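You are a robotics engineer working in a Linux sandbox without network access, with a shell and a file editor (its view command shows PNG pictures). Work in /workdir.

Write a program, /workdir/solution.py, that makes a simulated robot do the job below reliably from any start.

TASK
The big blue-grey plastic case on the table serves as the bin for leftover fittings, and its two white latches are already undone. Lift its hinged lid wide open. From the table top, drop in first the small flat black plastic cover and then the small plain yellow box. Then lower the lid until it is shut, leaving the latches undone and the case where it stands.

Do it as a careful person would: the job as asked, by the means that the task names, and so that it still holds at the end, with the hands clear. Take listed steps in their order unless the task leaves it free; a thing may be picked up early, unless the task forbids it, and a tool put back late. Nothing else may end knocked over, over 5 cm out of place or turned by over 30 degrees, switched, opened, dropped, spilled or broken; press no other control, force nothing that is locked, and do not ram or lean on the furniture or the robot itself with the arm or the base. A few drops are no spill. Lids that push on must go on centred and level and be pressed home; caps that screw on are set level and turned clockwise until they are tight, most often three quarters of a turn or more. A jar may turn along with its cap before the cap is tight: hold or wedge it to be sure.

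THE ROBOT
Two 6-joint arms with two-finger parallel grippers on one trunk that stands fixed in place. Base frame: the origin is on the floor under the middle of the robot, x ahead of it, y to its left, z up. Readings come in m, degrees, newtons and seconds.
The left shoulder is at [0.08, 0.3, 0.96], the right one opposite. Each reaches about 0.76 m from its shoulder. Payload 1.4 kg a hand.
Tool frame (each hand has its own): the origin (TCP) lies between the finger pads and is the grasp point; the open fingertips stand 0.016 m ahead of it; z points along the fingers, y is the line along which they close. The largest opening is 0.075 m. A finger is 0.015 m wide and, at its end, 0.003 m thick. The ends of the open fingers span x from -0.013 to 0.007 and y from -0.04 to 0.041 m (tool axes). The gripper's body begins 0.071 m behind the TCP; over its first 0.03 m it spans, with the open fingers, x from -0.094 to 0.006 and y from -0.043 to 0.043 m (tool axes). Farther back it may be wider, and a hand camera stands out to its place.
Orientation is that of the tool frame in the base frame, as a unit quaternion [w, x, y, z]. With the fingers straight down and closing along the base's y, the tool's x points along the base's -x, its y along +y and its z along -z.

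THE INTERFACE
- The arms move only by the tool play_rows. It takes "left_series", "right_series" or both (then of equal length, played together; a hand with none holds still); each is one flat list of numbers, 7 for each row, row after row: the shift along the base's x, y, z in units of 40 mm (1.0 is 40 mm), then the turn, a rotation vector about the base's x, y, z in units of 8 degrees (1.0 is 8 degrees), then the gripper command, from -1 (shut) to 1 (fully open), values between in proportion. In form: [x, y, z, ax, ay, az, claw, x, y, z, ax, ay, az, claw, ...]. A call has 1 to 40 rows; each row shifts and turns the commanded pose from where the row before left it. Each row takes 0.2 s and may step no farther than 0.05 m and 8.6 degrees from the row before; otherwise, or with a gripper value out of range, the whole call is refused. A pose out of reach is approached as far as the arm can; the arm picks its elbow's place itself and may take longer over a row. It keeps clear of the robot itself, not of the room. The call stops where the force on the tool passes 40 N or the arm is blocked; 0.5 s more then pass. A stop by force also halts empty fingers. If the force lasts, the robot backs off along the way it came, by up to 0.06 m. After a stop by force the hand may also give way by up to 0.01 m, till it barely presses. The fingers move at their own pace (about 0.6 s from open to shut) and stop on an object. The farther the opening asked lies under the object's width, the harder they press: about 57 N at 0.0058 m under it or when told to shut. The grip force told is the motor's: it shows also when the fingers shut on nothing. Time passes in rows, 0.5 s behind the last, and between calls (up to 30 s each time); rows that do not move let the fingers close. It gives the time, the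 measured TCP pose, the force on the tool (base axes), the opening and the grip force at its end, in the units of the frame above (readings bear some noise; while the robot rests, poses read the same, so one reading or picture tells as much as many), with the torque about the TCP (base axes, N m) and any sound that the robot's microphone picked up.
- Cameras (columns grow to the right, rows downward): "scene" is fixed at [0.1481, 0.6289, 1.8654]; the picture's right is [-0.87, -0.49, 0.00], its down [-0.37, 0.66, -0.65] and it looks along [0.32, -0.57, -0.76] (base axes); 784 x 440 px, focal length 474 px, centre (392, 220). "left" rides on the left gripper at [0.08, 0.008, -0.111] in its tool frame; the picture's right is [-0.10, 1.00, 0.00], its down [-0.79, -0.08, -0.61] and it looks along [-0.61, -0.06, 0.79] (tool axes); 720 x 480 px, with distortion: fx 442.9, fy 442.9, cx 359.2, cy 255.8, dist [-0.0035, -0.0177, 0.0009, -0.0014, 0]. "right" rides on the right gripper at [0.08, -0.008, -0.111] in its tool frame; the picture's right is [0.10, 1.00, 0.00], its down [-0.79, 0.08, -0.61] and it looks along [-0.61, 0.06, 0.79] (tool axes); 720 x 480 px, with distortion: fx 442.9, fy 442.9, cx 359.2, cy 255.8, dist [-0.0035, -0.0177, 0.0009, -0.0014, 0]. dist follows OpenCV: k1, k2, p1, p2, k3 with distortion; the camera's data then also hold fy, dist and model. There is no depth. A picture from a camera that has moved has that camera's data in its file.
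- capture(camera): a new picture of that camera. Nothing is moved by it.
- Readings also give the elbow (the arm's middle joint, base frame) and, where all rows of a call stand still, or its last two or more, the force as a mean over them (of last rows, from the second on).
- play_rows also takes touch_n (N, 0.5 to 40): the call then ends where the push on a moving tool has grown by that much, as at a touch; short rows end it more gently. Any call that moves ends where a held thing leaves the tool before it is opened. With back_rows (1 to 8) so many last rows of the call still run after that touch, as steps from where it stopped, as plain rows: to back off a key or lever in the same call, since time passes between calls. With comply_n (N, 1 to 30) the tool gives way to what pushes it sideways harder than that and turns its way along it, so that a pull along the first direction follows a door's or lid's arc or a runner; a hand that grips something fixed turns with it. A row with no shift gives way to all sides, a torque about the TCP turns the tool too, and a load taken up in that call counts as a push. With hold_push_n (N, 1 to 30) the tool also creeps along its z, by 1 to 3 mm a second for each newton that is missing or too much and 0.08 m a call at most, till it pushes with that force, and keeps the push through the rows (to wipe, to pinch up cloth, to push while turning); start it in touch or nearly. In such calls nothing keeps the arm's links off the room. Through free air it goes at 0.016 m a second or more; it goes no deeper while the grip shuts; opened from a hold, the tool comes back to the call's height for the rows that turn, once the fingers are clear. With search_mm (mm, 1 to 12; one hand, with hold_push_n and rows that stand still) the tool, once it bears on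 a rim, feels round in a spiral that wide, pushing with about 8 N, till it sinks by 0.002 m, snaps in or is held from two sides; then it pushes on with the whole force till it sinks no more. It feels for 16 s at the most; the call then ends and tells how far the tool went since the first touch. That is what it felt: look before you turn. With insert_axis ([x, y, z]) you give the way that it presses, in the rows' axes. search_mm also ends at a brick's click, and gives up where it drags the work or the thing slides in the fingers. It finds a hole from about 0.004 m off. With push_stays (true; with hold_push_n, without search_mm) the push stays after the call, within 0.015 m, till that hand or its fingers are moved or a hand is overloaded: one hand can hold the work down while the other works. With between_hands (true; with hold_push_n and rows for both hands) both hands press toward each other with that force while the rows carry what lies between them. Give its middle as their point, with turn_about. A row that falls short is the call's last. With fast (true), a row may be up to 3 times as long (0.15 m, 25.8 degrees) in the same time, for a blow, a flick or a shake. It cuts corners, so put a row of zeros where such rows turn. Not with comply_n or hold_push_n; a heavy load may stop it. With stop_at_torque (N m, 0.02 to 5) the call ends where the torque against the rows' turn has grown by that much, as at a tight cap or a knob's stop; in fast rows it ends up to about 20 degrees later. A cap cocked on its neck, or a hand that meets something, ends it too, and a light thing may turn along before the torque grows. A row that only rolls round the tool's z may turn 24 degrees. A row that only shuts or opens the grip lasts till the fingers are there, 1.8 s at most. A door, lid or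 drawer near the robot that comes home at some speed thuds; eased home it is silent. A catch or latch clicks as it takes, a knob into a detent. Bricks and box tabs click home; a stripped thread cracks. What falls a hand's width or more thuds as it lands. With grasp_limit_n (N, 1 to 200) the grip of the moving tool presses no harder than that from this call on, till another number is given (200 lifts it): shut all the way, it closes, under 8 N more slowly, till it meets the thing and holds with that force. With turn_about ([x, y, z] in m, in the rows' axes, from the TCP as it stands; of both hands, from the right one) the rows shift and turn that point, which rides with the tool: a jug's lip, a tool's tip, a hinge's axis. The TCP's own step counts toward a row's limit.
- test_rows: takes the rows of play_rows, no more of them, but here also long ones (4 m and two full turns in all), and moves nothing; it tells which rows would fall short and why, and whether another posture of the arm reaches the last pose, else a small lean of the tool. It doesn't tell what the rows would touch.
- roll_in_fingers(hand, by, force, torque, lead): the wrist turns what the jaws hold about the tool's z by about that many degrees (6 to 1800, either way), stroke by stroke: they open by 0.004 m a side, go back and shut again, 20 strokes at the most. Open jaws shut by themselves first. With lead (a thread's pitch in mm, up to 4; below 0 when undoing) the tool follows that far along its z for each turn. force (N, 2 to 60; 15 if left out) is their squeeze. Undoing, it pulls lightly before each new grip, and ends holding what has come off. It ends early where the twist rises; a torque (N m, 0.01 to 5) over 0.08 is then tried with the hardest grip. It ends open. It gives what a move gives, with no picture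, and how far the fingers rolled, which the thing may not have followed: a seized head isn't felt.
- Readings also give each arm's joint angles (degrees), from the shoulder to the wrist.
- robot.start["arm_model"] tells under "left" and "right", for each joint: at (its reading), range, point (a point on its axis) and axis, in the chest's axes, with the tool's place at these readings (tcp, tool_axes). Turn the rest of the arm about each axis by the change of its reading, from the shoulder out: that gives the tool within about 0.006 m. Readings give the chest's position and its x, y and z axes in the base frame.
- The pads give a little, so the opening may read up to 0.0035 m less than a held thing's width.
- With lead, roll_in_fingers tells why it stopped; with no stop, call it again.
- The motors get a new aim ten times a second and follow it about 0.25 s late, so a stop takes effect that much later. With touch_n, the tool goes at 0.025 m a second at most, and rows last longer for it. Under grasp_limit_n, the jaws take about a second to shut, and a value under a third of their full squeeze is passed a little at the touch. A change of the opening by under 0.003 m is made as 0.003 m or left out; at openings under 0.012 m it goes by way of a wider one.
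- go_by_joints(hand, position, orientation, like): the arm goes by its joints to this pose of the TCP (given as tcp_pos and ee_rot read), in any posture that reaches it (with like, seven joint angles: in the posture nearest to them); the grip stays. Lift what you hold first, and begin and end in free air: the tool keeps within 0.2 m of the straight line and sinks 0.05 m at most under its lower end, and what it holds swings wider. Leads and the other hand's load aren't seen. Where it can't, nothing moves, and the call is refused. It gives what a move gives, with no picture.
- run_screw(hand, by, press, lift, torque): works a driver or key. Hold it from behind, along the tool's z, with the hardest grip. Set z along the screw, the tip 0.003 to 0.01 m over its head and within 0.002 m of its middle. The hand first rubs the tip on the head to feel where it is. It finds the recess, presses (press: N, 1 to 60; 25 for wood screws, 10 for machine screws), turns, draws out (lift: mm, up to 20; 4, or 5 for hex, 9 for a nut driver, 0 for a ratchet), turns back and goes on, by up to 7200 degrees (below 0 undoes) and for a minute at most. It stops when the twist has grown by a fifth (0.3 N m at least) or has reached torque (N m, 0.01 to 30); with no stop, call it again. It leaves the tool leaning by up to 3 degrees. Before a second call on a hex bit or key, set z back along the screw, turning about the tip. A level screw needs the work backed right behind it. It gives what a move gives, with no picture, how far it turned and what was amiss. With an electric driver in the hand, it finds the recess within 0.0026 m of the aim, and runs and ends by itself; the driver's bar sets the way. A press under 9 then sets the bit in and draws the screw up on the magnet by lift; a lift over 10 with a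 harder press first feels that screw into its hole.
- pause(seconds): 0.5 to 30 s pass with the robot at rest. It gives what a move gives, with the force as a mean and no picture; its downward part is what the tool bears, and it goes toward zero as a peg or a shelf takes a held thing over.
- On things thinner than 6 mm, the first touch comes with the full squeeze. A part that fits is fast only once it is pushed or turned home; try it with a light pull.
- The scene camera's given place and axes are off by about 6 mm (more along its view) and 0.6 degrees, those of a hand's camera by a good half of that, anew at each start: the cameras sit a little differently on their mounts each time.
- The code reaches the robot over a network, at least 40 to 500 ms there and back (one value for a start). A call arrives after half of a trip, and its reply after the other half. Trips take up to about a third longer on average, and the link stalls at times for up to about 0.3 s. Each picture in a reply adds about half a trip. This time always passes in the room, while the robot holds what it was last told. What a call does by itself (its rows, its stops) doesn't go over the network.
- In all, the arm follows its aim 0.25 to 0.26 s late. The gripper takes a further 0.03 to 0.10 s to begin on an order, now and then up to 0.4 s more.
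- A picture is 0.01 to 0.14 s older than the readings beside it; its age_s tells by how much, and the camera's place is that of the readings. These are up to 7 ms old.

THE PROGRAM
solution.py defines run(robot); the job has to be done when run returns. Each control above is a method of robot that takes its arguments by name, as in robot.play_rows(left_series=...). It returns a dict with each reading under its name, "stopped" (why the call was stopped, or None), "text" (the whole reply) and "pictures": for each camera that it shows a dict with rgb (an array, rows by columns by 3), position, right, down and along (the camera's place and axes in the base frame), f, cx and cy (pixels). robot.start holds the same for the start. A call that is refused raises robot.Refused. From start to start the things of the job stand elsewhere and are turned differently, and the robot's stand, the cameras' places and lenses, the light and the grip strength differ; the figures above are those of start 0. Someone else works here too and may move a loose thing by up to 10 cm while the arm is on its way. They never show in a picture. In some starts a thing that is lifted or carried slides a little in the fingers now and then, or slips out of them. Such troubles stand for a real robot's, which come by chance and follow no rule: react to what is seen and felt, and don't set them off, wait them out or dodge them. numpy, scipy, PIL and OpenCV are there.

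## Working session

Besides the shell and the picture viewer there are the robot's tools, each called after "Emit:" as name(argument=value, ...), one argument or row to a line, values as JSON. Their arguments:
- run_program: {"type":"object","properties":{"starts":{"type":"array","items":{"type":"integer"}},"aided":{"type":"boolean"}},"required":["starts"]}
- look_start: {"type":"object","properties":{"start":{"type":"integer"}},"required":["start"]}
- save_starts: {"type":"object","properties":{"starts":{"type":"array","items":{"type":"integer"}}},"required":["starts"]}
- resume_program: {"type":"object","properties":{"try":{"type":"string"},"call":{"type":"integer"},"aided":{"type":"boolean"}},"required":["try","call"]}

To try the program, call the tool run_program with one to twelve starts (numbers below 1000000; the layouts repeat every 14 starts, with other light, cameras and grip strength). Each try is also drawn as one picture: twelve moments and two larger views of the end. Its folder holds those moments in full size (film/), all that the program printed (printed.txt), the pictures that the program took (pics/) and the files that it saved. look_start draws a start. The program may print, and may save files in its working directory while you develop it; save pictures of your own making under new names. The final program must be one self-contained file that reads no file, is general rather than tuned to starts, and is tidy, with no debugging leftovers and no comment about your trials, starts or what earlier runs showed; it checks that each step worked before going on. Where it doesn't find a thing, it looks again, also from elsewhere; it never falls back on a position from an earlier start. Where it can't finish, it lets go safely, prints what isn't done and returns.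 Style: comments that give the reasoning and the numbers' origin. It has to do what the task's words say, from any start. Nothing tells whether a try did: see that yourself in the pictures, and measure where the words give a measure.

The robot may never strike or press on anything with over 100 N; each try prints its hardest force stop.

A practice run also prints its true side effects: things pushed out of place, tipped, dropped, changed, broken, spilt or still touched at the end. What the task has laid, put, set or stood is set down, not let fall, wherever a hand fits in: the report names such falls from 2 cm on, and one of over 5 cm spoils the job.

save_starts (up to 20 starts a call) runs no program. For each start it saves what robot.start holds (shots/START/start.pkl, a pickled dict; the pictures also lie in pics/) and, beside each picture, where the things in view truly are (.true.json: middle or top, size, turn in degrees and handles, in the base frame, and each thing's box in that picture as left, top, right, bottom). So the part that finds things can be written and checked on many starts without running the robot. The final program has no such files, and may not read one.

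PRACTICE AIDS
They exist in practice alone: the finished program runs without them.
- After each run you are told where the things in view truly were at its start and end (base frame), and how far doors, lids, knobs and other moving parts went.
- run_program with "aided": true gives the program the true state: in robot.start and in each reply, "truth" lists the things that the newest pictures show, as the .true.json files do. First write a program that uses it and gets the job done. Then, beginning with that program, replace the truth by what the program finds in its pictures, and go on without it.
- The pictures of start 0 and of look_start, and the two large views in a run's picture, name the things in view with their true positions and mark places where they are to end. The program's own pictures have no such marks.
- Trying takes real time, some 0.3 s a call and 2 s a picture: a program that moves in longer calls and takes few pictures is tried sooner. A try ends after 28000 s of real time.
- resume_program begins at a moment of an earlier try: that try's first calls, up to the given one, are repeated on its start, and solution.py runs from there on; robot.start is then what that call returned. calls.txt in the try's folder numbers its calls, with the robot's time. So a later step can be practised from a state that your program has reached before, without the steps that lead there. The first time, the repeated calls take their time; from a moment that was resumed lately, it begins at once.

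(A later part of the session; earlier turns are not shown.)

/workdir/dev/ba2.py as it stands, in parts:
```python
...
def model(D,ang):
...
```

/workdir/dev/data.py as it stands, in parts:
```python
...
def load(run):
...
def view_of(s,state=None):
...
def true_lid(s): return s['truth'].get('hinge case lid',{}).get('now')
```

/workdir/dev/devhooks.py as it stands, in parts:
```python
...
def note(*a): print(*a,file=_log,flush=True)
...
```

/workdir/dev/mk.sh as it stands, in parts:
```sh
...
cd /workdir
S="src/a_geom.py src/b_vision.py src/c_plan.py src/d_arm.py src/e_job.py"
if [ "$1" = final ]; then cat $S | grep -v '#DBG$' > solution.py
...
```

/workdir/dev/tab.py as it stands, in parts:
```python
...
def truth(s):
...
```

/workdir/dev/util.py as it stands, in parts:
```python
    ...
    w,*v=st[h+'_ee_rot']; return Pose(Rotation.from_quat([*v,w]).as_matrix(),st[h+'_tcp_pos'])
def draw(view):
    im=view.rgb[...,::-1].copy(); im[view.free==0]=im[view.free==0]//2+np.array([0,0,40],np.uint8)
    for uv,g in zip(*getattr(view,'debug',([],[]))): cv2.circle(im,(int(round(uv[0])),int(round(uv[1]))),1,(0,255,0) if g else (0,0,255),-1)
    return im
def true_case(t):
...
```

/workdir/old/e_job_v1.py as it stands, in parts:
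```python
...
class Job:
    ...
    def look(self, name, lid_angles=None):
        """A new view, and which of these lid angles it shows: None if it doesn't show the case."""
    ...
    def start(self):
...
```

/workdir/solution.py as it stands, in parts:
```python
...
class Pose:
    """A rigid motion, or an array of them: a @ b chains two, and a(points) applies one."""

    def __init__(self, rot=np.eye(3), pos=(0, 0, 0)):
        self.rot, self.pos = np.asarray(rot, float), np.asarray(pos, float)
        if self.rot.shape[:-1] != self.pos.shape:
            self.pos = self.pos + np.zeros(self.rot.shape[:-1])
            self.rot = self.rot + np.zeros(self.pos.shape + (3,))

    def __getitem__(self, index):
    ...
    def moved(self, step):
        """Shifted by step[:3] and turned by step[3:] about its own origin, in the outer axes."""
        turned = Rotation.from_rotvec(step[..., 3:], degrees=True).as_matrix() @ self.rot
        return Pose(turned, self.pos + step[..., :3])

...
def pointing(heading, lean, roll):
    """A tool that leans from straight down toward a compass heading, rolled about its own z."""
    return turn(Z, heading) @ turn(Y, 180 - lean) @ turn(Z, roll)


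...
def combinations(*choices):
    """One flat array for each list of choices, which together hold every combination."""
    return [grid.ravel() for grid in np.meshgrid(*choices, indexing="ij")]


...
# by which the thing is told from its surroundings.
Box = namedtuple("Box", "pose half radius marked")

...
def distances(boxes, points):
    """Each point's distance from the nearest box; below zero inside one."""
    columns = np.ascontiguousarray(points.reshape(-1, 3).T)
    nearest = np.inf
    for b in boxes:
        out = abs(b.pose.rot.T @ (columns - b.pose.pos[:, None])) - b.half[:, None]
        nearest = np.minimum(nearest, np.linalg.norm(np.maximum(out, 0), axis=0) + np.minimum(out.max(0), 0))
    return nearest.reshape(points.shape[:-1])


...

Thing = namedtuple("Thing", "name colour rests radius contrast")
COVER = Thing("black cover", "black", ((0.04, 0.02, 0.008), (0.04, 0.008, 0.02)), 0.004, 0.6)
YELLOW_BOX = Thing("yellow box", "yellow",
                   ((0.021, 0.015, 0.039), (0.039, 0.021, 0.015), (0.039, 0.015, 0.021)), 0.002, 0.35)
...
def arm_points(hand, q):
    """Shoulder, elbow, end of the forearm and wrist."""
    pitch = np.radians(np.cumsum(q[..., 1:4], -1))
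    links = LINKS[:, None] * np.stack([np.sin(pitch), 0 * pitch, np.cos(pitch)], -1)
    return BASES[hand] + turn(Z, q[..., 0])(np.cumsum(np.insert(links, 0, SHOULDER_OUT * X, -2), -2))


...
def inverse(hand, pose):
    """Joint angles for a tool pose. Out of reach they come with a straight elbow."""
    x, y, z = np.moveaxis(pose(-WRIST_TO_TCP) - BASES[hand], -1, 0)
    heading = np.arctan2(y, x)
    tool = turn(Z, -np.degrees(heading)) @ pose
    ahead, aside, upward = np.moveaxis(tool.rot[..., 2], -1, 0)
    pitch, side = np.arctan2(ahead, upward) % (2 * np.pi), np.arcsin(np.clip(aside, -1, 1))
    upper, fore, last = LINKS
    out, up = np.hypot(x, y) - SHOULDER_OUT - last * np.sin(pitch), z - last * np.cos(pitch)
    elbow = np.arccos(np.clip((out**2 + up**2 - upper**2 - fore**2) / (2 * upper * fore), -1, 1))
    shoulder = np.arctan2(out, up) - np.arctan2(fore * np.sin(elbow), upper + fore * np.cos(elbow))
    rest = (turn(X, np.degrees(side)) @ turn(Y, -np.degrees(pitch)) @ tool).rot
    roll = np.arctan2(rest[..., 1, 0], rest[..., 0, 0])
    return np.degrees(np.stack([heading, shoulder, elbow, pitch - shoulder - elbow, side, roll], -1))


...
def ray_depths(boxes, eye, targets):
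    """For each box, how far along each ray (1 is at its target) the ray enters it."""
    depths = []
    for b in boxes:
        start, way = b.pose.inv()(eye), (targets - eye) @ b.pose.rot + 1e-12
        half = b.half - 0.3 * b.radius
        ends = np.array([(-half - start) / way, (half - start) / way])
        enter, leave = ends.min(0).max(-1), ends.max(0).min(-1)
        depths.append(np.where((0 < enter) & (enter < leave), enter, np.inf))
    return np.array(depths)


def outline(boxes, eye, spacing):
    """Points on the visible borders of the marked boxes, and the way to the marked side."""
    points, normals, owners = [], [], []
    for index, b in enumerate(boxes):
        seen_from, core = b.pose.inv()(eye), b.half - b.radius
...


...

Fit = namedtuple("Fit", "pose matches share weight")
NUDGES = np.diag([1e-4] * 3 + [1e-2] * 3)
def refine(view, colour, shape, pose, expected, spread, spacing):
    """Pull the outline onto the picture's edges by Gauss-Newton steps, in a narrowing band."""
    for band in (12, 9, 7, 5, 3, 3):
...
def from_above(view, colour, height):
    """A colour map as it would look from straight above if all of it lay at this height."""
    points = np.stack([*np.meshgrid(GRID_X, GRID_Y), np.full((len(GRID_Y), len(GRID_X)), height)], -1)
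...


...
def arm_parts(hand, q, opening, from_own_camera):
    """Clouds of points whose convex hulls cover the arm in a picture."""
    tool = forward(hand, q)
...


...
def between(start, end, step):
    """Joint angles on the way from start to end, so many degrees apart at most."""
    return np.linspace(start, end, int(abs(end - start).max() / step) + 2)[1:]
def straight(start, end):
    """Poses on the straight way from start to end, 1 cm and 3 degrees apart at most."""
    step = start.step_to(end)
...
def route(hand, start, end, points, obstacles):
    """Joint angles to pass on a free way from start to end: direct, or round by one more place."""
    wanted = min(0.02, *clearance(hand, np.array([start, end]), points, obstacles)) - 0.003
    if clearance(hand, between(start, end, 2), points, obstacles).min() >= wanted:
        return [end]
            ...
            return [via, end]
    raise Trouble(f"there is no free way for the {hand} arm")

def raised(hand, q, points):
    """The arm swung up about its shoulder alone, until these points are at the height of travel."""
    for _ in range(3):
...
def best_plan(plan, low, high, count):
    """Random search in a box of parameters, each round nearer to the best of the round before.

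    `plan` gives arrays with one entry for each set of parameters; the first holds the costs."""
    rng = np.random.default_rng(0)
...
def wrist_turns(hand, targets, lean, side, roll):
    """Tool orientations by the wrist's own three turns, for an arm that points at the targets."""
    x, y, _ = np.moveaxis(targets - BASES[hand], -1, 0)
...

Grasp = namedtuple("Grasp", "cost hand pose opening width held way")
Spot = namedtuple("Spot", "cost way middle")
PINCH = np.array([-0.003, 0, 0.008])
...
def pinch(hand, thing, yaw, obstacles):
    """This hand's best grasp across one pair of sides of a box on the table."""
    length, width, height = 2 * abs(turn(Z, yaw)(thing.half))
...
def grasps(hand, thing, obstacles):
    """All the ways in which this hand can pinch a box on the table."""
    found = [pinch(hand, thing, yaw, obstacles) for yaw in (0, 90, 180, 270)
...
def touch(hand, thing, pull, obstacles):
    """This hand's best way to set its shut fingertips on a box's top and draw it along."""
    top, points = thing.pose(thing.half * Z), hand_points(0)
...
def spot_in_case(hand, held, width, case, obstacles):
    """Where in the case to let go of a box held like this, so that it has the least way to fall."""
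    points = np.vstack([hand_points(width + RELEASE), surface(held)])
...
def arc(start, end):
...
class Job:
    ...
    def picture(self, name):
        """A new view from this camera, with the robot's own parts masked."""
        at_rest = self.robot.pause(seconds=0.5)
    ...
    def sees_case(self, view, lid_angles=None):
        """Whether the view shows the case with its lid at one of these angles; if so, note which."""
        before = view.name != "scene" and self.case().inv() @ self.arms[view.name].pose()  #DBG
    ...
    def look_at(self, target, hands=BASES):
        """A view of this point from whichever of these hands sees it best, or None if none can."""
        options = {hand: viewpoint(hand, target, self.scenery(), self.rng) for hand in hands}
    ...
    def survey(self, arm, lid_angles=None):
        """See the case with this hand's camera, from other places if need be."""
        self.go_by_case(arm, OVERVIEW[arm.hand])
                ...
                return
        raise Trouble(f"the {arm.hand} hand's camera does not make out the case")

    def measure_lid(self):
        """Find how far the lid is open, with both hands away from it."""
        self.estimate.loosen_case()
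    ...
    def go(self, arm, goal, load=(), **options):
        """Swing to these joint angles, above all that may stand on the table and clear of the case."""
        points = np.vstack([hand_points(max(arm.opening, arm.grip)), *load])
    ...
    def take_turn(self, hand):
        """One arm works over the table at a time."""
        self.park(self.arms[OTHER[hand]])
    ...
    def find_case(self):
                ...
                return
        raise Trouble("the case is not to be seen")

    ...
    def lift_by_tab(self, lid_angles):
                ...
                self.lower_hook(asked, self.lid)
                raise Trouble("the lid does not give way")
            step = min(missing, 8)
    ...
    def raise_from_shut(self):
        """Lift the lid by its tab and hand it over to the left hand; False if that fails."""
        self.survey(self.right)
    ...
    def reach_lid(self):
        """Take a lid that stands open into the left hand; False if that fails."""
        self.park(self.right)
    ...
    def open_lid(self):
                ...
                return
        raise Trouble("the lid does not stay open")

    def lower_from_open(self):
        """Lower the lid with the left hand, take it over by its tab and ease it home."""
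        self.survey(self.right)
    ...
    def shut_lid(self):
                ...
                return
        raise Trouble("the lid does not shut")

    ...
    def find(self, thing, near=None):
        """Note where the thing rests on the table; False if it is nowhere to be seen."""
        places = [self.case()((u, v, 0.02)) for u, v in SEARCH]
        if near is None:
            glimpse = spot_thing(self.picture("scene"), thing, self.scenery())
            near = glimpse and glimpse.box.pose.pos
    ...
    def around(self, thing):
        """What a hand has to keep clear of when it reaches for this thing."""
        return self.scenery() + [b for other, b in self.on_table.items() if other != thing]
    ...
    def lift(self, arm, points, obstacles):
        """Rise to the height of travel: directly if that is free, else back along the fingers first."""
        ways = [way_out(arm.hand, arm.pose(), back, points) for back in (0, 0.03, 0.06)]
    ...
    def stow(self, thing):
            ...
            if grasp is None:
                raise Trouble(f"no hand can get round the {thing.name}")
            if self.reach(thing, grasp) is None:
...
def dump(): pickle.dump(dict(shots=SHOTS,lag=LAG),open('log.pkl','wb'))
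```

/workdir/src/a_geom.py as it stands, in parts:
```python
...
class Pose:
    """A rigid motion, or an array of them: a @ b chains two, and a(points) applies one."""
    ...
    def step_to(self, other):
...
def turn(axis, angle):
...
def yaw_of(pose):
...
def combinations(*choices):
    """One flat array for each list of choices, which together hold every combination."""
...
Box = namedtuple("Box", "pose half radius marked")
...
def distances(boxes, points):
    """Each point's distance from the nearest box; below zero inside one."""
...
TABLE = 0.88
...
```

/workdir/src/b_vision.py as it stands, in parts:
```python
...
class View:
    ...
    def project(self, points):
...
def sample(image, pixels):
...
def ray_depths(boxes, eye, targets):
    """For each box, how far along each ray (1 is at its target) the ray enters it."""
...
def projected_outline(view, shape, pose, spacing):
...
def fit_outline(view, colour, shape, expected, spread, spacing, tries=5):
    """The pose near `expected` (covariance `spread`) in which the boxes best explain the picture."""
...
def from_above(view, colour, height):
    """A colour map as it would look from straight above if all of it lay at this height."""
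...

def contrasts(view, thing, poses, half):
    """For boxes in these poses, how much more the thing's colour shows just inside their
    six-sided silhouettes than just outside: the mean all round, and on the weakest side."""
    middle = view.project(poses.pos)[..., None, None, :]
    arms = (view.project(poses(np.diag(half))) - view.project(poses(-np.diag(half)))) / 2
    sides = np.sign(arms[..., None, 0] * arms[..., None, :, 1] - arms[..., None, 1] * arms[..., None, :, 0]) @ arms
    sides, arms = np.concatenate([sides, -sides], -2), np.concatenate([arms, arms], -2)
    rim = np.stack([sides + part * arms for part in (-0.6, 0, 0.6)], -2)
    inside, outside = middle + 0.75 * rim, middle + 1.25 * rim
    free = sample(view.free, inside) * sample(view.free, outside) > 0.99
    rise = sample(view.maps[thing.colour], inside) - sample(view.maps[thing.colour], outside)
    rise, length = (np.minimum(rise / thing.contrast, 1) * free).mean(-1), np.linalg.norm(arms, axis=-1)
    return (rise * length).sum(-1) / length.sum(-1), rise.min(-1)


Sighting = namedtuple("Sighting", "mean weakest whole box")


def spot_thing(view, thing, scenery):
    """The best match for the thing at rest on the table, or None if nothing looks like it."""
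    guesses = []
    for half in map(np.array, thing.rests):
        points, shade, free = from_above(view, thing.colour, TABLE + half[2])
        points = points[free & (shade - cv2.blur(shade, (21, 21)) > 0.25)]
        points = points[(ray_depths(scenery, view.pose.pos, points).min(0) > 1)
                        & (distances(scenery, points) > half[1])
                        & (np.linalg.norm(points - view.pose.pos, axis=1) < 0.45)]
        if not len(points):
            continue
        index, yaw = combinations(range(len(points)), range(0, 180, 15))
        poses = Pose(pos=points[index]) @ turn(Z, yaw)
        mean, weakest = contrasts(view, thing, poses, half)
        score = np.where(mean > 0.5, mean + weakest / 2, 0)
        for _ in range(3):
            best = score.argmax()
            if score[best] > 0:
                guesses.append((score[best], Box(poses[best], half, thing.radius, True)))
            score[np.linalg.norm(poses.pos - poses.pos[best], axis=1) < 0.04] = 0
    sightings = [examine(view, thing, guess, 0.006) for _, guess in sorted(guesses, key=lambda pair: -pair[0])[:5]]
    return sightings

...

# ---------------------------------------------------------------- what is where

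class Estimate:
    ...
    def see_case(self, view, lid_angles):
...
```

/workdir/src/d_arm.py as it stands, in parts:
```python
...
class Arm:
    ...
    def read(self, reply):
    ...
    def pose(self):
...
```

```bash
cd /workdir; python3 - <<'E'
p='src/b_vision.py'; s=open(p).read()
old=s[s.index('def contrasts('):s.index('# ---------------------------------------------------------------- what is where')]
new='''def contrasts(view, thing, poses, half):
    """For boxes in these poses: how well the thing's colour ends at their silhouettes (1 at best)."""
    middle = view.project(poses.pos)[..., None, :]
    arms = (view.project(poses(np.diag(half))) - view.project(poses(-np.diag(half)))) / 2
    sides = np.sign(arms[..., None, 0] * arms[..., None, :, 1] - arms[..., None, 1] * arms[..., None, :, 0]) @ arms
    rim = np.concatenate([sign * sides + part * arms for sign in (-1, 1) for part in (-0.6, 0, 0.6)], -2)
    inside, outside = middle + 0.75 * rim, middle + 1.25 * rim
    free = sample(view.free, inside) * sample(view.free, outside) > 0.99
    rise = sample(view.maps[thing.colour], inside) - sample(view.maps[thing.colour], outside)
    length = np.tile(np.linalg.norm(arms, axis=-1), 6)
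    return (np.minimum(rise / thing.contrast, 1) * free * length).sum(-1) / length.sum(-1)


Sighting = namedtuple("Sighting", "score box")
LIKELY, SURE = 0.55, 0.7


def spot_thing(view, thing, scenery):
    """The best match for the thing at rest on the table, or None if nothing looks like it."""
    guesses = []
    for half in map(np.array, thing.rests):
        points, shade, free = from_above(view, thing.colour, TABLE + half[2])
        points = points[free & (shade - cv2.blur(shade, (21, 21)) > 0.25)]
        points = points[(ray_depths(scenery, view.pose.pos, points).min(0) > 1)
                        & (distances(scenery, points) > half[1])
                        & (np.linalg.norm(points - view.pose.pos, axis=1) < 0.45)]
        if not len(points):
            continue
        index, yaw = combinations(range(len(points)), range(0, 180, 15))
        poses = Pose(pos=points[index]) @ turn(Z, yaw)
        score = contrasts(view, thing, poses, half)
        for _ in range(3):
            best = score.argmax()
            if score[best] > LIKELY:
                guesses.append((score[best], Box(poses[best], half, thing.radius, True)))
            score[np.linalg.norm(poses.pos - poses.pos[best], axis=1) < 0.04] = 0
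    guesses.sort(key=lambda pair: -pair[0])
    sightings = [examine(view, thing, guess, 0.006) for _, guess in guesses[:5]]
    return max((seen for seen in sightings if seen.score > LIKELY), key=lambda seen: seen.score, default=None)


def examine(view, thing, guess, doubt):
    """Fit the thing's outline near a guess. The score counts contrast and matched edge alike."""
    shape = partial(outline, [guess._replace(pose=Pose())])
    spread = np.diag([doubt, doubt, 0.004, 0.7, 0.7, 12]) ** 2
    fit = fit_outline(view, thing.colour, shape, guess.pose, spread, 0.003)
    matched = fit.matches / len(projected_outline(view, shape, fit.pose, 0.003)[0])
    score = (matched + contrasts(view, thing, fit.pose, guess.half)) / 2
    note("   cand", thing.name, guess.half * 1e3, fit.pose.pos * 1e3, round(yaw_of(fit.pose)), round(matched, 2), round(score, 2))  #DBG
    view.fits = getattr(view, "fits", []) + [(score, view.debug)]  #DBG
    return Sighting(score, guess._replace(pose=Pose(pos=fit.pose.pos) @ turn(Z, yaw_of(fit.pose))))


def same_place(a, b):
    """Whether two sightings can be of one box at rest: each is good to about 5 mm and 2 degrees."""
    step = a.pose.step_to(b.pose)
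    return (a.half == b.half).all() and np.linalg.norm(step[:3]) < 0.02 and abs((step[5] + 90) % 180 - 90) < 12


'''
open(p,'w').write(s.replace(old,new))
E
cat > dev/t_case.py <<'E'
exec(open('/workdir/dev/data.py').read())
import os
from multiprocessing import Pool
W=[float(a) for a in sys.argv[1:]]
def cases():
    for d in sorted(glob.glob('/workdir/runs/*')):
        run=os.path.basename(d)
        if run[:3]<'008' or not os.path.exists(d+'/log.pkl'): continue
        S=load(run)['shots']
        for i,s in enumerate(S):
            if i and true_lid(s) is not None and (s['lid']<80 or s['name']=='scene' or i>len(S)-7): yield run,i+1,s
def one(a):
    run,i,s=a; out=[]
    for w in W:
        v,e=view_of(s); e.spread=s['spread'].copy()
        soft=np.log(cv2.GaussianBlur(v.rgb.astype(np.float32),(0,0),0.8)+12)
        v.maps['blue']=v.maps['blue']-w*soft[...,0]
        rec=[]; fo=globals()['fit_outline']
        def spy(*a,**k): f=fo(*a,**k); rec.append(f); return f
        globals()['fit_outline']=spy
        e.see_case(v,[max(true_lid(s),0)]); globals()['fit_outline']=fo
        out.append((rec[0].matches,rec[0].share,rec[0].pose((0,-0.15,0.11))))
    return run,i,s['name'],true_lid(s),out
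if __name__=='__main__':
    cv2.setNumThreads(1)
    with Pool(2) as p: R=p.map(one,list(cases()))
    sh=np.array([[o[1] for o in r[4]] for r in R]); d=np.array([[np.linalg.norm(o[2]-r[4][0][2]) for o in r[4]] for r in R])*1e3
    np.set_printoptions(precision=2)
    print(len(R),'share pct',np.percentile(sh,[0,5,10,50],axis=0),'shift',np.percentile(d,[50,90,100],axis=0),sep='\n')
    for k in sh.min(1).argsort()[:14]: print(R[k][:4],[o[0] for o in R[k][4]],sh[k],d[k])
E
export OMP_NUM_THREADS=1 OPENBLAS_NUM_THREADS=1; time python3 dev/t_case.py 0 0.4 0.8 1.2
```

```text
212
share pct
[[0.5  0.51 0.46 0.49]
 [0.7  0.68 0.68 0.64]
 [0.76 0.75 0.72 0.7 ]
 [0.88 0.88 0.85 0.84]]
shift
[[ 0.    0.32  0.54  0.69]
 [ 0.    1.07  1.43  1.77]
 [ 0.   14.04 13.94 13.92]]
('009_start5', 26, 'right', 17.2) [114, 98, 63, 68] [0.81 0.7  0.46 0.49] [0.   1.67 6.43 6.26]
('010_start2', 30, 'right', 16.9) [111, 75, 73, 68] [0.78 0.54 0.53 0.5 ] [0.   5.47 5.42 5.59]
('010_start19', 6, 'right', -0.0) [91, 146, 154, 154] [0.5  0.8  0.85 0.85] [0.   0.45 0.74 0.86]
('010_start4', 24, 'right', 17.0) [126, 70, 72, 73] [0.86 0.51 0.53 0.53] [0.   5.86 5.39 5.33]
('010_start19', 4, 'left', -0.0) [39, 69, 68, 68] [0.54 0.96 0.96 0.96] [0.   1.16 1.44 1.51]
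('010_start3', 25, 'right', 16.7) [106, 97, 90, 86] [0.7  0.64 0.59 0.56] [0.   0.59 0.27 1.84]
('008_start8', 30, 'left', -0.0) [110, 99, 76, 73] [0.85 0.77 0.59 0.57] [0.   0.22 0.67 1.77]
('009_start10', 22, 'right', 17.7) [115, 92, 87, 86] [0.77 0.62 0.58 0.57] [0.   0.4  0.41 0.74]
('010_start19', 5, 'right', -0.0) [108, 157, 166, 161] [0.58 0.85 0.89 0.86] [0.   0.77 0.95 0.9 ]
('010_start2', 31, 'right', 16.7) [100, 91, 92, 90] [0.67 0.6  0.6  0.58] [0.   0.46 1.72 2.05]
('008_start10', 11, 'right', -0.0) [54, 53, 52, 50] [0.66 0.65 0.63 0.61] [0.   0.36 0.61 0.92]
('008_start5', 35, 'left', -0.0) [58, 57, 46, 41] [0.87 0.85 0.69 0.61] [0.   0.23 0.29 0.43]
('010_start19', 31, 'right', 17.2) [67, 82, 81, 77] [0.61 0.75 0.74 0.71] [0.   1.4  1.54 1.44]
('010_start1', 26, 'right', 17.6) [125, 90, 91, 89] [0.86 0.63 0.64 0.63] [0.   6.62 6.36 6.25]
real	3m48.947s
user	7m19.906s
sys	0m7.289s
```

```bash
cd /workdir; for d in runs/009* runs/010*; do echo == $d; grep "^lead" $d/log.txt | sed 's/  */ /g;s/\[ /[/g' | awk '{print}' | tail -7; done | cut -c1-110 | head -70
```

```text
== runs/009_start10
lead right hook 28.6 20.7 [0.5 1.7 -7. -0.9 0.7 -0. ] [4.3 5. 1.8] hook 19.6
lead left cage 34.7 99 [-1.5 -3.7 2. 0.5 -0.5 -0.6] [-5.8 -7.6 -6. ] hook 20.6
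lead left cage 100 24 [-1.2 0.4 -2.2 -0.5 0.8 -0.7] [-2.3 0.9 3. ] hook 3.6
lead right hook 15.9 23.8 [-2. -7.2 -22.2 -2.5 3.3 0. ] [-4.8 -5.3 -5.1] hook 19.2
lead right hook 23.8 28.7 [-2.1 -7.2 -18.7 -2.5 3. 0.2] [-10.3 -8.5 -7.5] hook 24.6
lead right hook 28.7 6 [-0.1 -1.6 -10.7 -1.3 1.7 -0.3] [2.5 2.4 0.1] hook 3.9
lead right hook 6 -2.1 [-0.7 -1. 7.2 0.1 -0.5 -0. ] [0.2 1.2 2.7] hook -0.7
== runs/009_start5
lead right hook 28.2 20.6 [2.4 2. -4.5 -0.5 0.6 -0.1] [5. 2. 2.1] hook 20.0
lead left cage 34.6 99 [-2.3 -3.7 -1.1 0. 0.1 -0.5] [-4. -3.4 -3.8] hook 20.7
lead left cage 91 24 [-1.4 -1.7 -6.5 0.6 1.8 -0.7] [1. 1.2 2.3] hook 4.0
lead right hook 14.9 22.9 [-1.2 -5.7 -17.7 -1.7 2.8 -0.6] [-4.7 -3.1 -3.8] hook 19.2
lead right hook 22.9 27.7 [-1.2 -5.4 -16.5 -1.8 2.3 -0.4] [-4.5 -4.5 -4.9] hook 24.2
lead right hook 27.7 6 [1.1 0.1 -2.5 -0.5 0.9 -0.7] [0.4 2. 0.9] hook 5.6
lead right hook 6 -2.1 [1.7 1.1 6.3 0.1 -0.5 -0.4] [0.6 0.5 3.1] hook -0.8
== runs/010_start0
lead right hook 28.4 20.6 [2.5 1.6 -6. -0.4 0.7 -0.1] [7.6 3.4 2.9] hook 19.7
lead left cage 34.6 99 [-2.4 -3.3 0. 0.4 -0.2 -0.7] [-5.5 -3.9 -4.2] hook 20.1
lead left cage 96 24 [-1.1 1.8 -12.8 1.2 1.4 -0.2] [-0.5 0.2 1.1] hook 3.8
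lead right hook 13.9 21.9 [-2.5 -7.3 -19.8 -2. 2.9 -0.2] [-6.2 -3.2 -3.9] hook 17.7
lead right hook 21.9 28.2 [-3.4 -7.1 -18.4 -2.2 2.6 0.1] [-6.2 -4. -5.3] hook 24.2
lead right hook 28.2 6 [-1. -0.9 -5.8 -1.2 1. -0.4] [1.2 1.3 0.8] hook 4.9
lead right hook 6 -2.1 [-0.3 -0. 3.6 -0.6 -0.6 -0.2] [0.4 0.2 2.2] hook -1.4
== runs/010_start1
lead right hook 28.6 20.6 [2.4 3.9 -6.8 -0.6 0.5 -0.3] [5.7 1.8 2. ] hook 19.7
lead left cage 34.6 99 [-1.9 -2.7 -1.1 0. -0.1 -0.2] [-1.8 -2.2 0.6] hook 20.3
lead left cage 96 24 [-1.1 2.8 1. -0.5 0.1 0.3] [-6. 3. 1.6] hook 3.8
lead right hook 15.9 23.8 [-2.9 -3.3 -18.9 -2.1 3. -0.8] [-6.3 -4.4 -4.3] hook 20.0
lead right hook 23.8 27.9 [-2.5 -2.7 -17. -2.1 2.8 -0.4] [-8.9 -5.9 -7.4] hook 24.4
lead right hook 27.9 6 [-1. 1.8 -4.5 -0.9 1.2 -0.8] [1.1 0.5 0.6] hook 5.2
lead right hook 6 -2.1 [-1.4 3. 7.7 0.1 -0.6 -0.5] [0.8 1. 1.8] hook -0.6
== runs/010_start19
lead right hook 28.5 21.3 [2.6 2. -3.6 -0.3 0.9 0. ] [5.3 2.3 1.5] hook 20.9
lead left cage 35.3 99 [-2.5 -4. -0.1 0.3 -0.4 -0.4] [-3.2 -3.2 -2.6] hook 21.3
lead left cage 94 24 [-0.9 -0.1 -4.9 0.3 1.2 -0.8] [1.7 0. 1.3] hook 4.0
lead right hook 15.9 23.9 [0.5 -5.5 -19.3 -1.7 3.4 -0.6] [-6.7 -4.3 -6. ] hook 20.0
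lead right hook 23.9 27.9 [-0.2 -6.1 -15.7 -1.6 2.6 -0.4] [-6.4 -4.2 -5.5] hook 24.6
lead right hook 27.9 6 [2.4 0.7 -2.7 -0.4 1. -0.5] [-1.9 -0.8 1.5] hook 5.5
lead right hook 6 -2.1 [2.1 2.2 10.1 0.5 -0.9 -0. ] [-2. -1.6 2.5] hook -0.1
== runs/010_start2
lead right hook 28.7 20.6 [1.6 2.7 -5.8 -0.5 0.3 -0.2] [3.7 3.1 1.3] hook 19.8
lead left cage 34.6 99 [-1.7 -3.3 -0.3 0.1 -0.1 -0.4] [-5.2 -3.5 -2.8] hook 20.5
lead left cage 96 24 [-1.5 -1. -6.2 0.4 1.8 0. ] [-0.8 0.7 2.9] hook 3.7
lead right hook 14.9 22.9 [-2.4 -5.3 -21.9 -2. 3.3 -0.3] [-4.7 -4.7 -4.4] hook 18.4
lead right hook 22.9 28.5 [-2.4 -5.3 -20.1 -2.1 2.9 -0.1] [-7.2 -4.4 -4.9] hook 24.3
lead right hook 28.5 6 [0.8 0.6 -4.5 -0.8 1. -0.6] [0.1 0.5 1.2] hook 5.2
lead right hook 6 -2.1 [1.4 1.2 5.5 0.1 -0.6 -0.4] [-1.5 -0.3 1.9] hook -1.0
== runs/010_start3
lead right hook 28.2 20.4 [2. 3. -7.2 -0.7 0.4 -0.2] [7.1 4.5 2.6] hook 19.3
lead left cage 34.4 99 [-2. -3.9 2.7 0.8 -0.7 -0.4] [-8.3 -5.1 -6.1] hook 19.8
lead left cage 94 24 [-2. 2.1 -7.5 0. 1.6 -0.2] [1.3 1.1 1.3] hook 3.5
lead right hook 15.9 23.7 [-2.6 -6.2 -19.7 -1.9 3.2 -0.5] [-8.7 -5.1 -5.6] hook 19.5
lead right hook 23.7 28.1 [-2.5 -5.1 -17.5 -1.9 2.8 -0.2] [-12.2 -7.6 -6. ] hook 24.5
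lead right hook 28.1 6 [1.6 0.7 -9.3 -1.1 1.3 -0.8] [2.6 1.2 0.4] hook 4.2
lead right hook 6 -2.1 [1.1 1.4 6. -0. -0.8 -0.3] [-2.5 -0.8 3. ] hook -0.9
== runs/010_start4
lead right hook 28.8 21.1 [2.2 1.7 -5.1 -0.5 0.5 -0.2] [5.3 3. 1. ] hook 20.4
lead left cage 35.1 99 [-1.4 -3.4 0.1 0.2 -0.4 -0.3] [-4.6 -3. -3.7] hook 21.0
lead left cage 94 24 [-2.7 -0.6 -5.2 0.4 1.2 -0.6] [1.3 0.7 -2.8] hook 3.9
lead right hook 14.9 22.9 [-1.5 -7.1 -20.4 -1.6 3.3 -0.4] [-7.1 -3.8 -5. ] hook 18.6
lead right hook 22.9 28.3 [-1.3 -7. -18. -1.6 2.8 0.1] [-10.3 -5.6 -6.4] hook 24.5
lead right hook 28.3 6 [0.1 -2.6 -2.7 -0.5 0.8 -0.5] [1. 1. 1.1] hook 5.5
lead right hook 6 -2.1 [3. -1.4 4.5 0.1 -0.5 -0.3] [1.4 0.1 3. ] hook -1.2
```

```bash
cd /workdir; rm -rf old/v3; mkdir -p old/v3; cp src/* dev/devhooks.py old/v3/; python3 - <<'E'
import pickle
s=pickle.load(open('/workdir/shots/0/start.pkl','rb'))
import pprint; pprint.pprint(s['arm_model']['left'],width=170,compact=True)
import json,glob
for k in range(14):
    t={x['name']:x for x in json.load(open(f'/workdir/shots/{k}/pics/000_scene.true.json'))['things']}
    s=pickle.load(open(f'/workdir/shots/{k}/start.pkl','rb'))
    print(k,t['hinge case']['centre'],t['hinge case']['yaw'],t.get('stay cover',{}).get('centre'),t.get('stay cover',{}).get('yaw'),t.get('bit box',{}).get('centre'),t.get('bit box',{}).get('yaw'),s['pictures']['scene']['position'],s['left_tcp_pos'],s['right_tcp_pos'])
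E
cat dev/t_plan4.py
```

```text
{'at': [0.32, 7.76, 0.0, 117.98, 54.3, 89.75, -0.18],
 'axis': [[0.0, 0.0, -1.0], [0.0057, 1.0, 0.0], [0.0, 0.0, 0.0], [0.0057, 1.0, 0.0], [0.0057, 1.0, 0.0], [1.0, -0.0057, -0.0006], [0.0006, 0.0043, 1.0]],
 'point': [[0.06, 0.3, -0.0409], [0.08, 0.2999, 0.0], [0.08, 0.2999, 0.0], [0.1156, 0.2997, 0.2616], [0.3495, 0.2983, 0.1672], [0.389, 0.2981, 0.0932],
           [0.3495, 0.2982, 0.0579]],
 'range': [[-148.0, 173.0], [-88.0, 118.0], [0.0, 0.0], [2.0, 175.0], [-88.0, 88.0], [2.0, 178.0], [-118.0, 118.0]],
 'slides': [False, False, False, False, False, False, False],
 'tcp': [0.3054, 0.298, -0.0731],
 'tool_axes': [[-1.0, 0.0088, 0.0006], [0.0088, 1.0, -0.0043], [-0.0006, -0.0043, -1.0]]}
0 [0.57, 0.11, 0.93] -30.0 [0.384, -0.188, 0.888] 175.0 [0.41, -0.06, 0.919] -180.0 [0.1481 0.6289 1.8654] [0.3055, 0.2979, 0.8869] [0.3962, -0.2994, 0.8844]
1 [0.57, 0.16, 0.93] -30.0 [0.373, -0.121, 0.888] 72.0 [0.41, -0.01, 0.919] -180.0 [0.6241 0.7309 1.8776] [0.2921, 0.3777, 0.8844] [0.3963, -0.2996, 0.884]
2 [0.57, 0.16, 0.93] -30.0 [0.396, -0.116, 0.888] 12.0 [0.41, -0.01, 0.919] -180.0 [0.1767 0.6484 1.8971] [0.2934, 0.3781, 0.8852] [0.3976, -0.2964, 0.8844]
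3 [0.62, 0.16, 0.93] -30.0 [0.471, -0.137, 0.888] 161.0 [0.46, -0.01, 0.919] -180.0 [0.0804 0.5712 1.8705] [0.3064, 0.2977, 0.8857] [0.3977, -0.2967, 0.8842]
4 [0.57, 0.11, 0.93] -30.0 [0.404, -0.172, 0.888] -165.0 [0.41, -0.06, 0.919] -180.0 [0.2702 0.5833 1.9381] [0.3071, 0.2982, 0.8846] [0.397, -0.3002, 0.8842]
5 [0.57, 0.11, 0.93] -30.0 [0.553, -0.163, 0.888] -30.0 [0.41, -0.06, 0.919] -180.0 [ 0.165  -0.517   1.9219] [0.3069, 0.298, 0.8855] [0.3987, -0.3001, 0.8844]
6 [0.57, 0.16, 0.93] -30.0 [0.488, -0.119, 0.888] -14.0 [0.41, -0.01, 0.919] -180.0 [0.174  0.7094 1.8274] [0.2928, 0.3769, 0.885] [0.3988, -0.2973, 0.8845]
7 [0.57, 0.16, 0.93] -30.0 [0.503, -0.121, 0.888] 116.0 [0.41, -0.01, 0.919] -180.0 [-0.0461  0.6368  1.7458] [0.2926, 0.3776, 0.8844] [0.3935, -0.2999, 0.8842]
8 [0.57, 0.16, 0.93] -30.0 [0.453, -0.125, 0.888] 15.0 [0.41, -0.01, 0.919] -180.0 [ 0.8905 -0.378   1.972 ] [0.2927, 0.3782, 0.885] [0.3978, -0.298, 0.8845]
9 [0.57, 0.16, 0.93] -30.0 [0.496, -0.117, 0.888] -162.0 [0.41, -0.01, 0.919] -180.0 [0.3122 0.6339 1.946 ] [0.2947, 0.3785, 0.8864] [0.398, -0.2987, 0.8844]
10 [0.57, 0.21, 0.93] -30.0 [0.481, -0.072, 0.888] 144.0 [0.41, 0.04, 0.919] -180.0 [ 0.2938 -0.61    1.8855] [0.2923, 0.3781, 0.8853] [0.3982, -0.299, 0.8844]
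11 [0.57, 0.16, 0.93] -30.0 [0.396, -0.117, 0.888] 13.0 [0.41, -0.01, 0.919] -180.0 [0.672  0.687  1.9013] [0.2923, 0.3778, 0.8849] [0.3969, -0.2998, 0.8839]
12 [0.57, 0.16, 0.93] -30.0 [0.432, -0.131, 0.888] -17.0 [0.41, -0.01, 0.919] -180.0 [ 0.9577 -0.5335  1.8188] [0.2931, 0.3784, 0.8845] [0.3965, -0.2999, 0.8841]
13 [0.57, 0.11, 0.93] -30.0 [0.407, -0.181, 0.888] -144.0 [0.41, -0.06, 0.919] -180.0 [ 0.1695 -0.447   1.9708] [0.3067, 0.2982, 0.8848] [0.3964, -0.2993, 0.8844]
exec(open('/workdir/dev/data.py').read())
from tab import truth
def boxes(s):
    T=truth(s); return true_case(T),{n:Box(shift(*T[n]['centre'])@turn(Z,T[n]['yaw']),np.array(T[n]['size'])/2,0,True) for n in('stay cover','bit box')}
def report(C,thing,others,allp=False):
    obs=placed(C,open_case(98)); t0=time.time(); P=[]
    for hand in BASES:
        for g in grasps(hand,thing,obs+others):
            sp=spot_in_case(hand,g.held,g.width,C,obs); P.append((g.cost+sp.cost,g,sp))
    P.sort(key=lambda p:p[0])
    for c,g,sp in P[:4 if allp else 1]:
        rel=thing.pose.inv()@g.pose; pts=np.r_[hand_points(g.opening),surface(g.held)]
        tw=(yaw_of((g.pose@g.held.pose))-yaw_of(thing.pose)+180)%360-180
        print('   ',g.hand,'cost',round(g.cost*1e3),round(sp.cost*1e3),'w',round(g.width*1e3),'twist',round(tw),'lean',round(np.degrees(np.arccos(-g.pose.rot[2,2]))),'at',rel.pos*1e3,'free',round(clearance(g.hand,g.way,pts,obs+others).min()*1e3),'drop at',C.inv()(sp.middle)*1e3,len(P),round(time.time()-t0,1),'s')
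    if not P: print('    NONE')
if __name__=='__main__':
  for s in range(14):
    C,B=boxes(s); print(s); report(C,B['stay cover'],[B['bit box']],s==5)
    if s in(0,1,3,10): report(C,B['bit box'],[])
```

```bash
cd /workdir; cat > src/a_geom.py <<'E'
"""Open the blue case, put in the black cover and then the yellow box, and shut the lid.

Seeing. The case and the two things are modelled as boxes, and their outlines are fitted to the
pictures. The hands truly lie some degrees from where they are read, so a Kalman filter estimates
the errors of joints and cameras along with the case's place, and each fine move follows a look
from the hand that makes it.

The lid. Only a tab at its front edge gives a hold on the shut lid, and no arm can follow that tab
all the way up. So one finger of the right hand lifts the tab a little, the left hand takes the
lid's side edge loosely between its fingers and swings it open. Shutting is the same backwards.

The things. Grasps, and places low in the case to let go at, are searched for among the poses that
the joints allow. A thing that has been moved or has slipped is looked for and taken again.

Lengths are in metres and angles in degrees, unless a comment says otherwise.
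"""
import itertools
from collections import namedtuple
from contextlib import suppress
from functools import partial
from statistics import median_low

import cv2
import numpy as np
from scipy.ndimage import map_coordinates
from scipy.spatial.transform import Rotation

X, Y, Z = np.eye(3)


class Trouble(Exception):
    """A step did not work."""


# ---------------------------------------------------------------- geometry

class Pose:
    """A rigid motion, or an array of them: a @ b chains two, and a(points) applies one."""

    def __init__(self, rot=np.eye(3), pos=(0, 0, 0)):
        self.rot, self.pos = np.asarray(rot, float), np.asarray(pos, float)
        if self.rot.shape[:-1] != self.pos.shape:
            self.pos = self.pos + np.zeros(self.rot.shape[:-1])
            self.rot = self.rot + np.zeros(self.pos.shape + (3,))

    def __getitem__(self, index):
        return Pose(self.rot[index], self.pos[index])

    def __matmul__(self, other):
        return Pose(self.rot @ other.rot, (self.rot @ other.pos[..., None])[..., 0] + self.pos)

    def __call__(self, points):
        pos = self.pos if np.ndim(points) == 1 else self.pos[..., None, :]
        return np.asarray(points) @ self.rot.swapaxes(-1, -2) + pos

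    def inv(self):
        return Pose(self.rot.swapaxes(-1, -2)) @ Pose(pos=-self.pos)

    def moved(self, step):
        """Shifted by step[:3] and turned by step[3:] about its own origin, in the outer axes."""
        turned = Rotation.from_rotvec(step[..., 3:], degrees=True).as_matrix() @ self.rot
        return Pose(turned, self.pos + step[..., :3])

    def step_to(self, other):
        turned = Rotation.from_matrix(other.rot @ self.rot.swapaxes(-1, -2)).as_rotvec(degrees=True)
        return np.concatenate([other.pos - self.pos, turned], -1)


def shift(x, y, z):
    return Pose(pos=np.stack(np.broadcast_arrays(x, y, z), -1))


def turn(axis, angle):
    cross, angle = np.cross(np.eye(3), axis), np.radians(angle)[..., None, None]
    return Pose(np.eye(3) + np.sin(angle) * cross + (1 - np.cos(angle)) * (cross @ cross))


def pointing(heading, lean, roll):
    """A tool that leans from straight down toward a compass heading, rolled about its own z."""
    return turn(Z, heading) @ turn(Y, 180 - lean) @ turn(Z, roll)


def yaw_of(pose):
    return np.degrees(np.arctan2(pose.rot[1, 0], pose.rot[0, 0]))


def combinations(*choices):
    """One flat array for each list of choices, which together hold every combination."""
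    return [grid.ravel() for grid in np.meshgrid(*choices, indexing="ij")]


# A box with half these sizes and edges rounded by `radius`. It is `marked` if it has the colour
# by which the thing is told from its surroundings.
Box = namedtuple("Box", "pose half radius marked", defaults=(0, False))


def box(xs, ys, zs, radius=0, marked=False):
    spans = np.sort([xs, ys, zs])
    return Box(shift(*spans.mean(1)), (spans[:, 1] - spans[:, 0]) / 2, radius, marked)


def placed(pose, boxes):
    return [b._replace(pose=pose @ b.pose) for b in boxes]


def surface(b):
    """Points of a box: its corners, and the middles of its edges, its faces and itself."""
    return b.pose(np.array(list(itertools.product((-1, 0, 1), repeat=3))) * b.half)


def distances(boxes, points):
    """Each point's distance from the nearest box; below zero inside one."""
    columns = np.ascontiguousarray(points.reshape(-1, 3).T)
    nearest = np.inf
    for b in boxes:
        out = abs(b.pose.rot.T @ (columns - b.pose.pos[:, None])) - b.half[:, None]
        distance = np.linalg.norm(np.maximum(out, 0), axis=0) + np.minimum(out.max(0), 0)
        nearest = np.minimum(nearest, distance)
    return nearest.reshape(points.shape[:-1])


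# ---------------------------------------------------------------- the things

# The sizes in this section are measured on the things themselves; where they stand is seen anew.
TABLE = 0.88

# `rests` holds the half sizes for each way in which a thing can rest, the upright one last: the
# cover is 80 x 40 x 16 mm and the box 78 x 42 x 30 mm. `contrast` is the step in its colour map
# between the thing and the table in poor light.
Thing = namedtuple("Thing", "name colour rests radius contrast")
COVER = Thing("black cover", "black", ((0.04, 0.02, 0.008), (0.04, 0.008, 0.02)), 0.003, 0.7)
YELLOW_BOX = Thing("yellow box", "yellow",
                   ((0.039, 0.021, 0.015), (0.039, 0.015, 0.021), (0.021, 0.015, 0.039)), 0.002, 0.5)

# The case's frame stands on the table under its middle, with y from the latches to the hinge.
HINGE = np.array([0, 0.148, 0.101])
LID_STOP = 100                      # the lid opens no farther
INSIDE = np.array([0.187, 0.137])   # from the middle to the walls
CONTENTS = 0.025                    # height of the fittings that lie in it


def lid_pose(angle):
    return shift(*HINGE) @ turn(X, -angle) @ shift(*-HINGE)


def case_body():
    """The blue tub, its white label, and the two white latches, which stand out when undone."""
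    boxes = [box((-0.195, 0.195), (-0.144, 0.144), (0, 0.1), 0.005, True),
             box((-0.044, 0.044), (-0.1455, -0.14), (0.0265, 0.05))]
    undone = shift(0, -0.146, 0.074) @ turn(X, 80)
    for xs in ((-0.1325, -0.088), (0.088, 0.1325)):
        boxes += placed(undone, [box(xs, (-0.008, 0.001), (-0.003, 0.055), 0.001),
                                 box(xs, (-0.023, 0.0105), (0.052, 0.058), 0.001)])
    return boxes


def case_lid(angle):
    """The blue lid, and the tab that stands out 16 mm from its front edge."""
    return placed(lid_pose(angle), [box((-0.197, 0.197), (-0.144, 0.146), (0.104, 0.1245), 0.006, True),
                                    box((-0.0415, 0.0415), (-0.1605, -0.138), (0.108, 0.118), 0.004)])


def open_case(angle):
    """The case with four walls in place of the solid tub, for a hand that reaches into it."""
    walls = [box((side * INSIDE[0], side * 0.195), (-0.145, 0.145), (0, 0.1)) for side in (-1, 1)]
    walls += [box((-0.195, 0.195), (side * INSIDE[1], side * 0.145), (0, 0.1)) for side in (-1, 1)]
    return walls + case_body()[1:] + case_lid(angle)


# The table with all that stands on it within reach, but for the case: nothing there is 10 cm high.
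CLUTTER = box((0, 2), (-2, 2), (0, TABLE + 0.1))


# ---------------------------------------------------------------- the arms' build

# From the robot's arm model. The joints are counted here as heading, shoulder, elbow and wrist
# pitch (each from straight on), sideways tilt and roll. The limits lie a few degrees inside the
# true ones, and the elbow never straightens, where the arm could not follow a row.
BASES = {"left": np.array([0.06, 0.3, 0.96]), "right": np.array([0.06, -0.3, 0.96])}
SHOULDER_OUT = 0.02
LINKS = np.array([0.264, 0.2522, 0.074])
WRIST_TO_TCP = np.array([0.0442, 0, 0.1663])
JOINT_LOW = np.array([-140, -85, 22, -71, -84, -114])
JOINT_HIGH = np.array([140, 115, 157, 99, 84, 114])

# From the gripper's description, in the tool's axes.
OPENING = 0.075
FINGERTIP = 0.016
CAMERA = np.array([0.08, 0, -0.111])
# Sections of a finger, which widens from its given tip to the given body: z, least x, thickness.
FINGER = np.array([(0.016, -0.009, 0.003), (0, -0.014, 0.007), (-0.02, -0.028, 0.012),
                   (-0.04, -0.055, 0.017), (-0.062, -0.094, 0.023)])


def arm_points(hand, q):
    """Shoulder, elbow, end of the forearm and wrist."""
    pitch = np.radians(np.cumsum(q[..., 1:4], -1))
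    links = LINKS[:, None] * np.stack([np.sin(pitch), 0 * pitch, np.cos(pitch)], -1)
    return BASES[hand] + turn(Z, q[..., 0])(np.cumsum(np.insert(links, 0, SHOULDER_OUT * X, -2), -2))


def forward(hand, q):
    """The tool's pose for these joint angles."""
    wrist = turn(Z, q[..., 0]) @ turn(Y, q[..., 1:4].sum(-1)) @ turn(X, -q[..., 4]) @ turn(Z, q[..., 5])
    return Pose(wrist.rot, arm_points(hand, q)[..., -1, :]) @ shift(*WRIST_TO_TCP)


def inverse(hand, pose):
    """Joint angles for a tool pose. Out of reach they come with a straight elbow."""
    x, y, z = np.moveaxis(pose(-WRIST_TO_TCP) - BASES[hand], -1, 0)
    heading = np.arctan2(y, x)
    tool = turn(Z, -np.degrees(heading)) @ pose
    ahead, aside, upward = np.moveaxis(tool.rot[..., 2], -1, 0)
    pitch, side = np.arctan2(ahead, upward) % (2 * np.pi), np.arcsin(np.clip(aside, -1, 1))
    upper, fore, last = LINKS
    out, up = np.hypot(x, y) - SHOULDER_OUT - last * np.sin(pitch), z - last * np.cos(pitch)
    elbow = np.arccos(np.clip((out**2 + up**2 - upper**2 - fore**2) / (2 * upper * fore), -1, 1))
    shoulder = np.arctan2(out, up) - np.arctan2(fore * np.sin(elbow), upper + fore * np.cos(elbow))
    rest = (turn(X, np.degrees(side)) @ turn(Y, -np.degrees(pitch)) @ tool).rot
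    roll = np.arctan2(rest[..., 1, 0], rest[..., 0, 0])
    return np.degrees(np.stack([heading, shoulder, elbow, pitch - shoulder - elbow, side, roll], -1))


def joint_room(q):
    return np.minimum(q - JOINT_LOW, JOINT_HIGH - q).min(-1)


def finger_points(opening, side):
    return np.array([(x, side * (opening / 2 + y), z) for z, back, thick in FINGER
                     for x in np.linspace(back, 0.007, 2 + int(-back / 0.02)) for y in (0, thick)])


def hand_points(opening):
    """Points on the fingers, the gripper's body, and the camera with its bracket."""
    body = itertools.product(np.linspace(-0.094, 0.006, 5), (-0.045, 0, 0.045), (-0.071, -0.1))
    camera = CAMERA + 0.02 * np.r_[np.eye(3), -np.eye(3), [(-1.5, 0, 0), (-3, 0, 0)]]
    return np.vstack([finger_points(opening, -1), finger_points(opening, 1), list(body), camera])


def link_ends(hand, q):
    """The arm's middle line, from the shoulder to the gripper's motor."""
    return np.concatenate([arm_points(hand, q), forward(hand, q)([(-0.044, 0, -0.12)])], -2)


def arm_parts(hand, q, opening, from_own_camera):
    """Clouds of points whose convex hulls cover the arm in a picture."""
    tool = forward(hand, q)
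    if from_own_camera:
        rail = box((-0.09, 0.009), (-0.065, 0.065), (-0.085, -0.06))
        return [tool(finger_points(opening, side)) for side in (-1, 1)] + [tool(surface(rail))]
    ends, ball = link_ends(hand, q), 0.05 * np.r_[np.eye(3), -np.eye(3)]
    return [tool(hand_points(opening))] + [np.r_[a + ball, b + ball] for a, b in zip(ends, ends[1:])]


def arm_boxes(hand, q):
    """The arm as an obstacle to the other one; the robot keeps their middles about 0.15 apart."""
    ends = np.r_[link_ends(hand, q), [forward(hand, q).pos]]
    return [Box(Pose(Rotation.align_vectors([b - a], [Z])[0].as_matrix(), (a + b) / 2),
                0.1 + np.linalg.norm(b - a) / 2 * Z) for a, b in zip(ends, ends[1:])]
E
cat > src/b_vision.py <<'E'


# ---------------------------------------------------------------- pictures

def colour_maps(rgb):
    """For each colour sought, a map that steps up by about 1 from the table onto such a thing.

    They are made of logarithms, so that the brightness of the light drops out; the 12 grey
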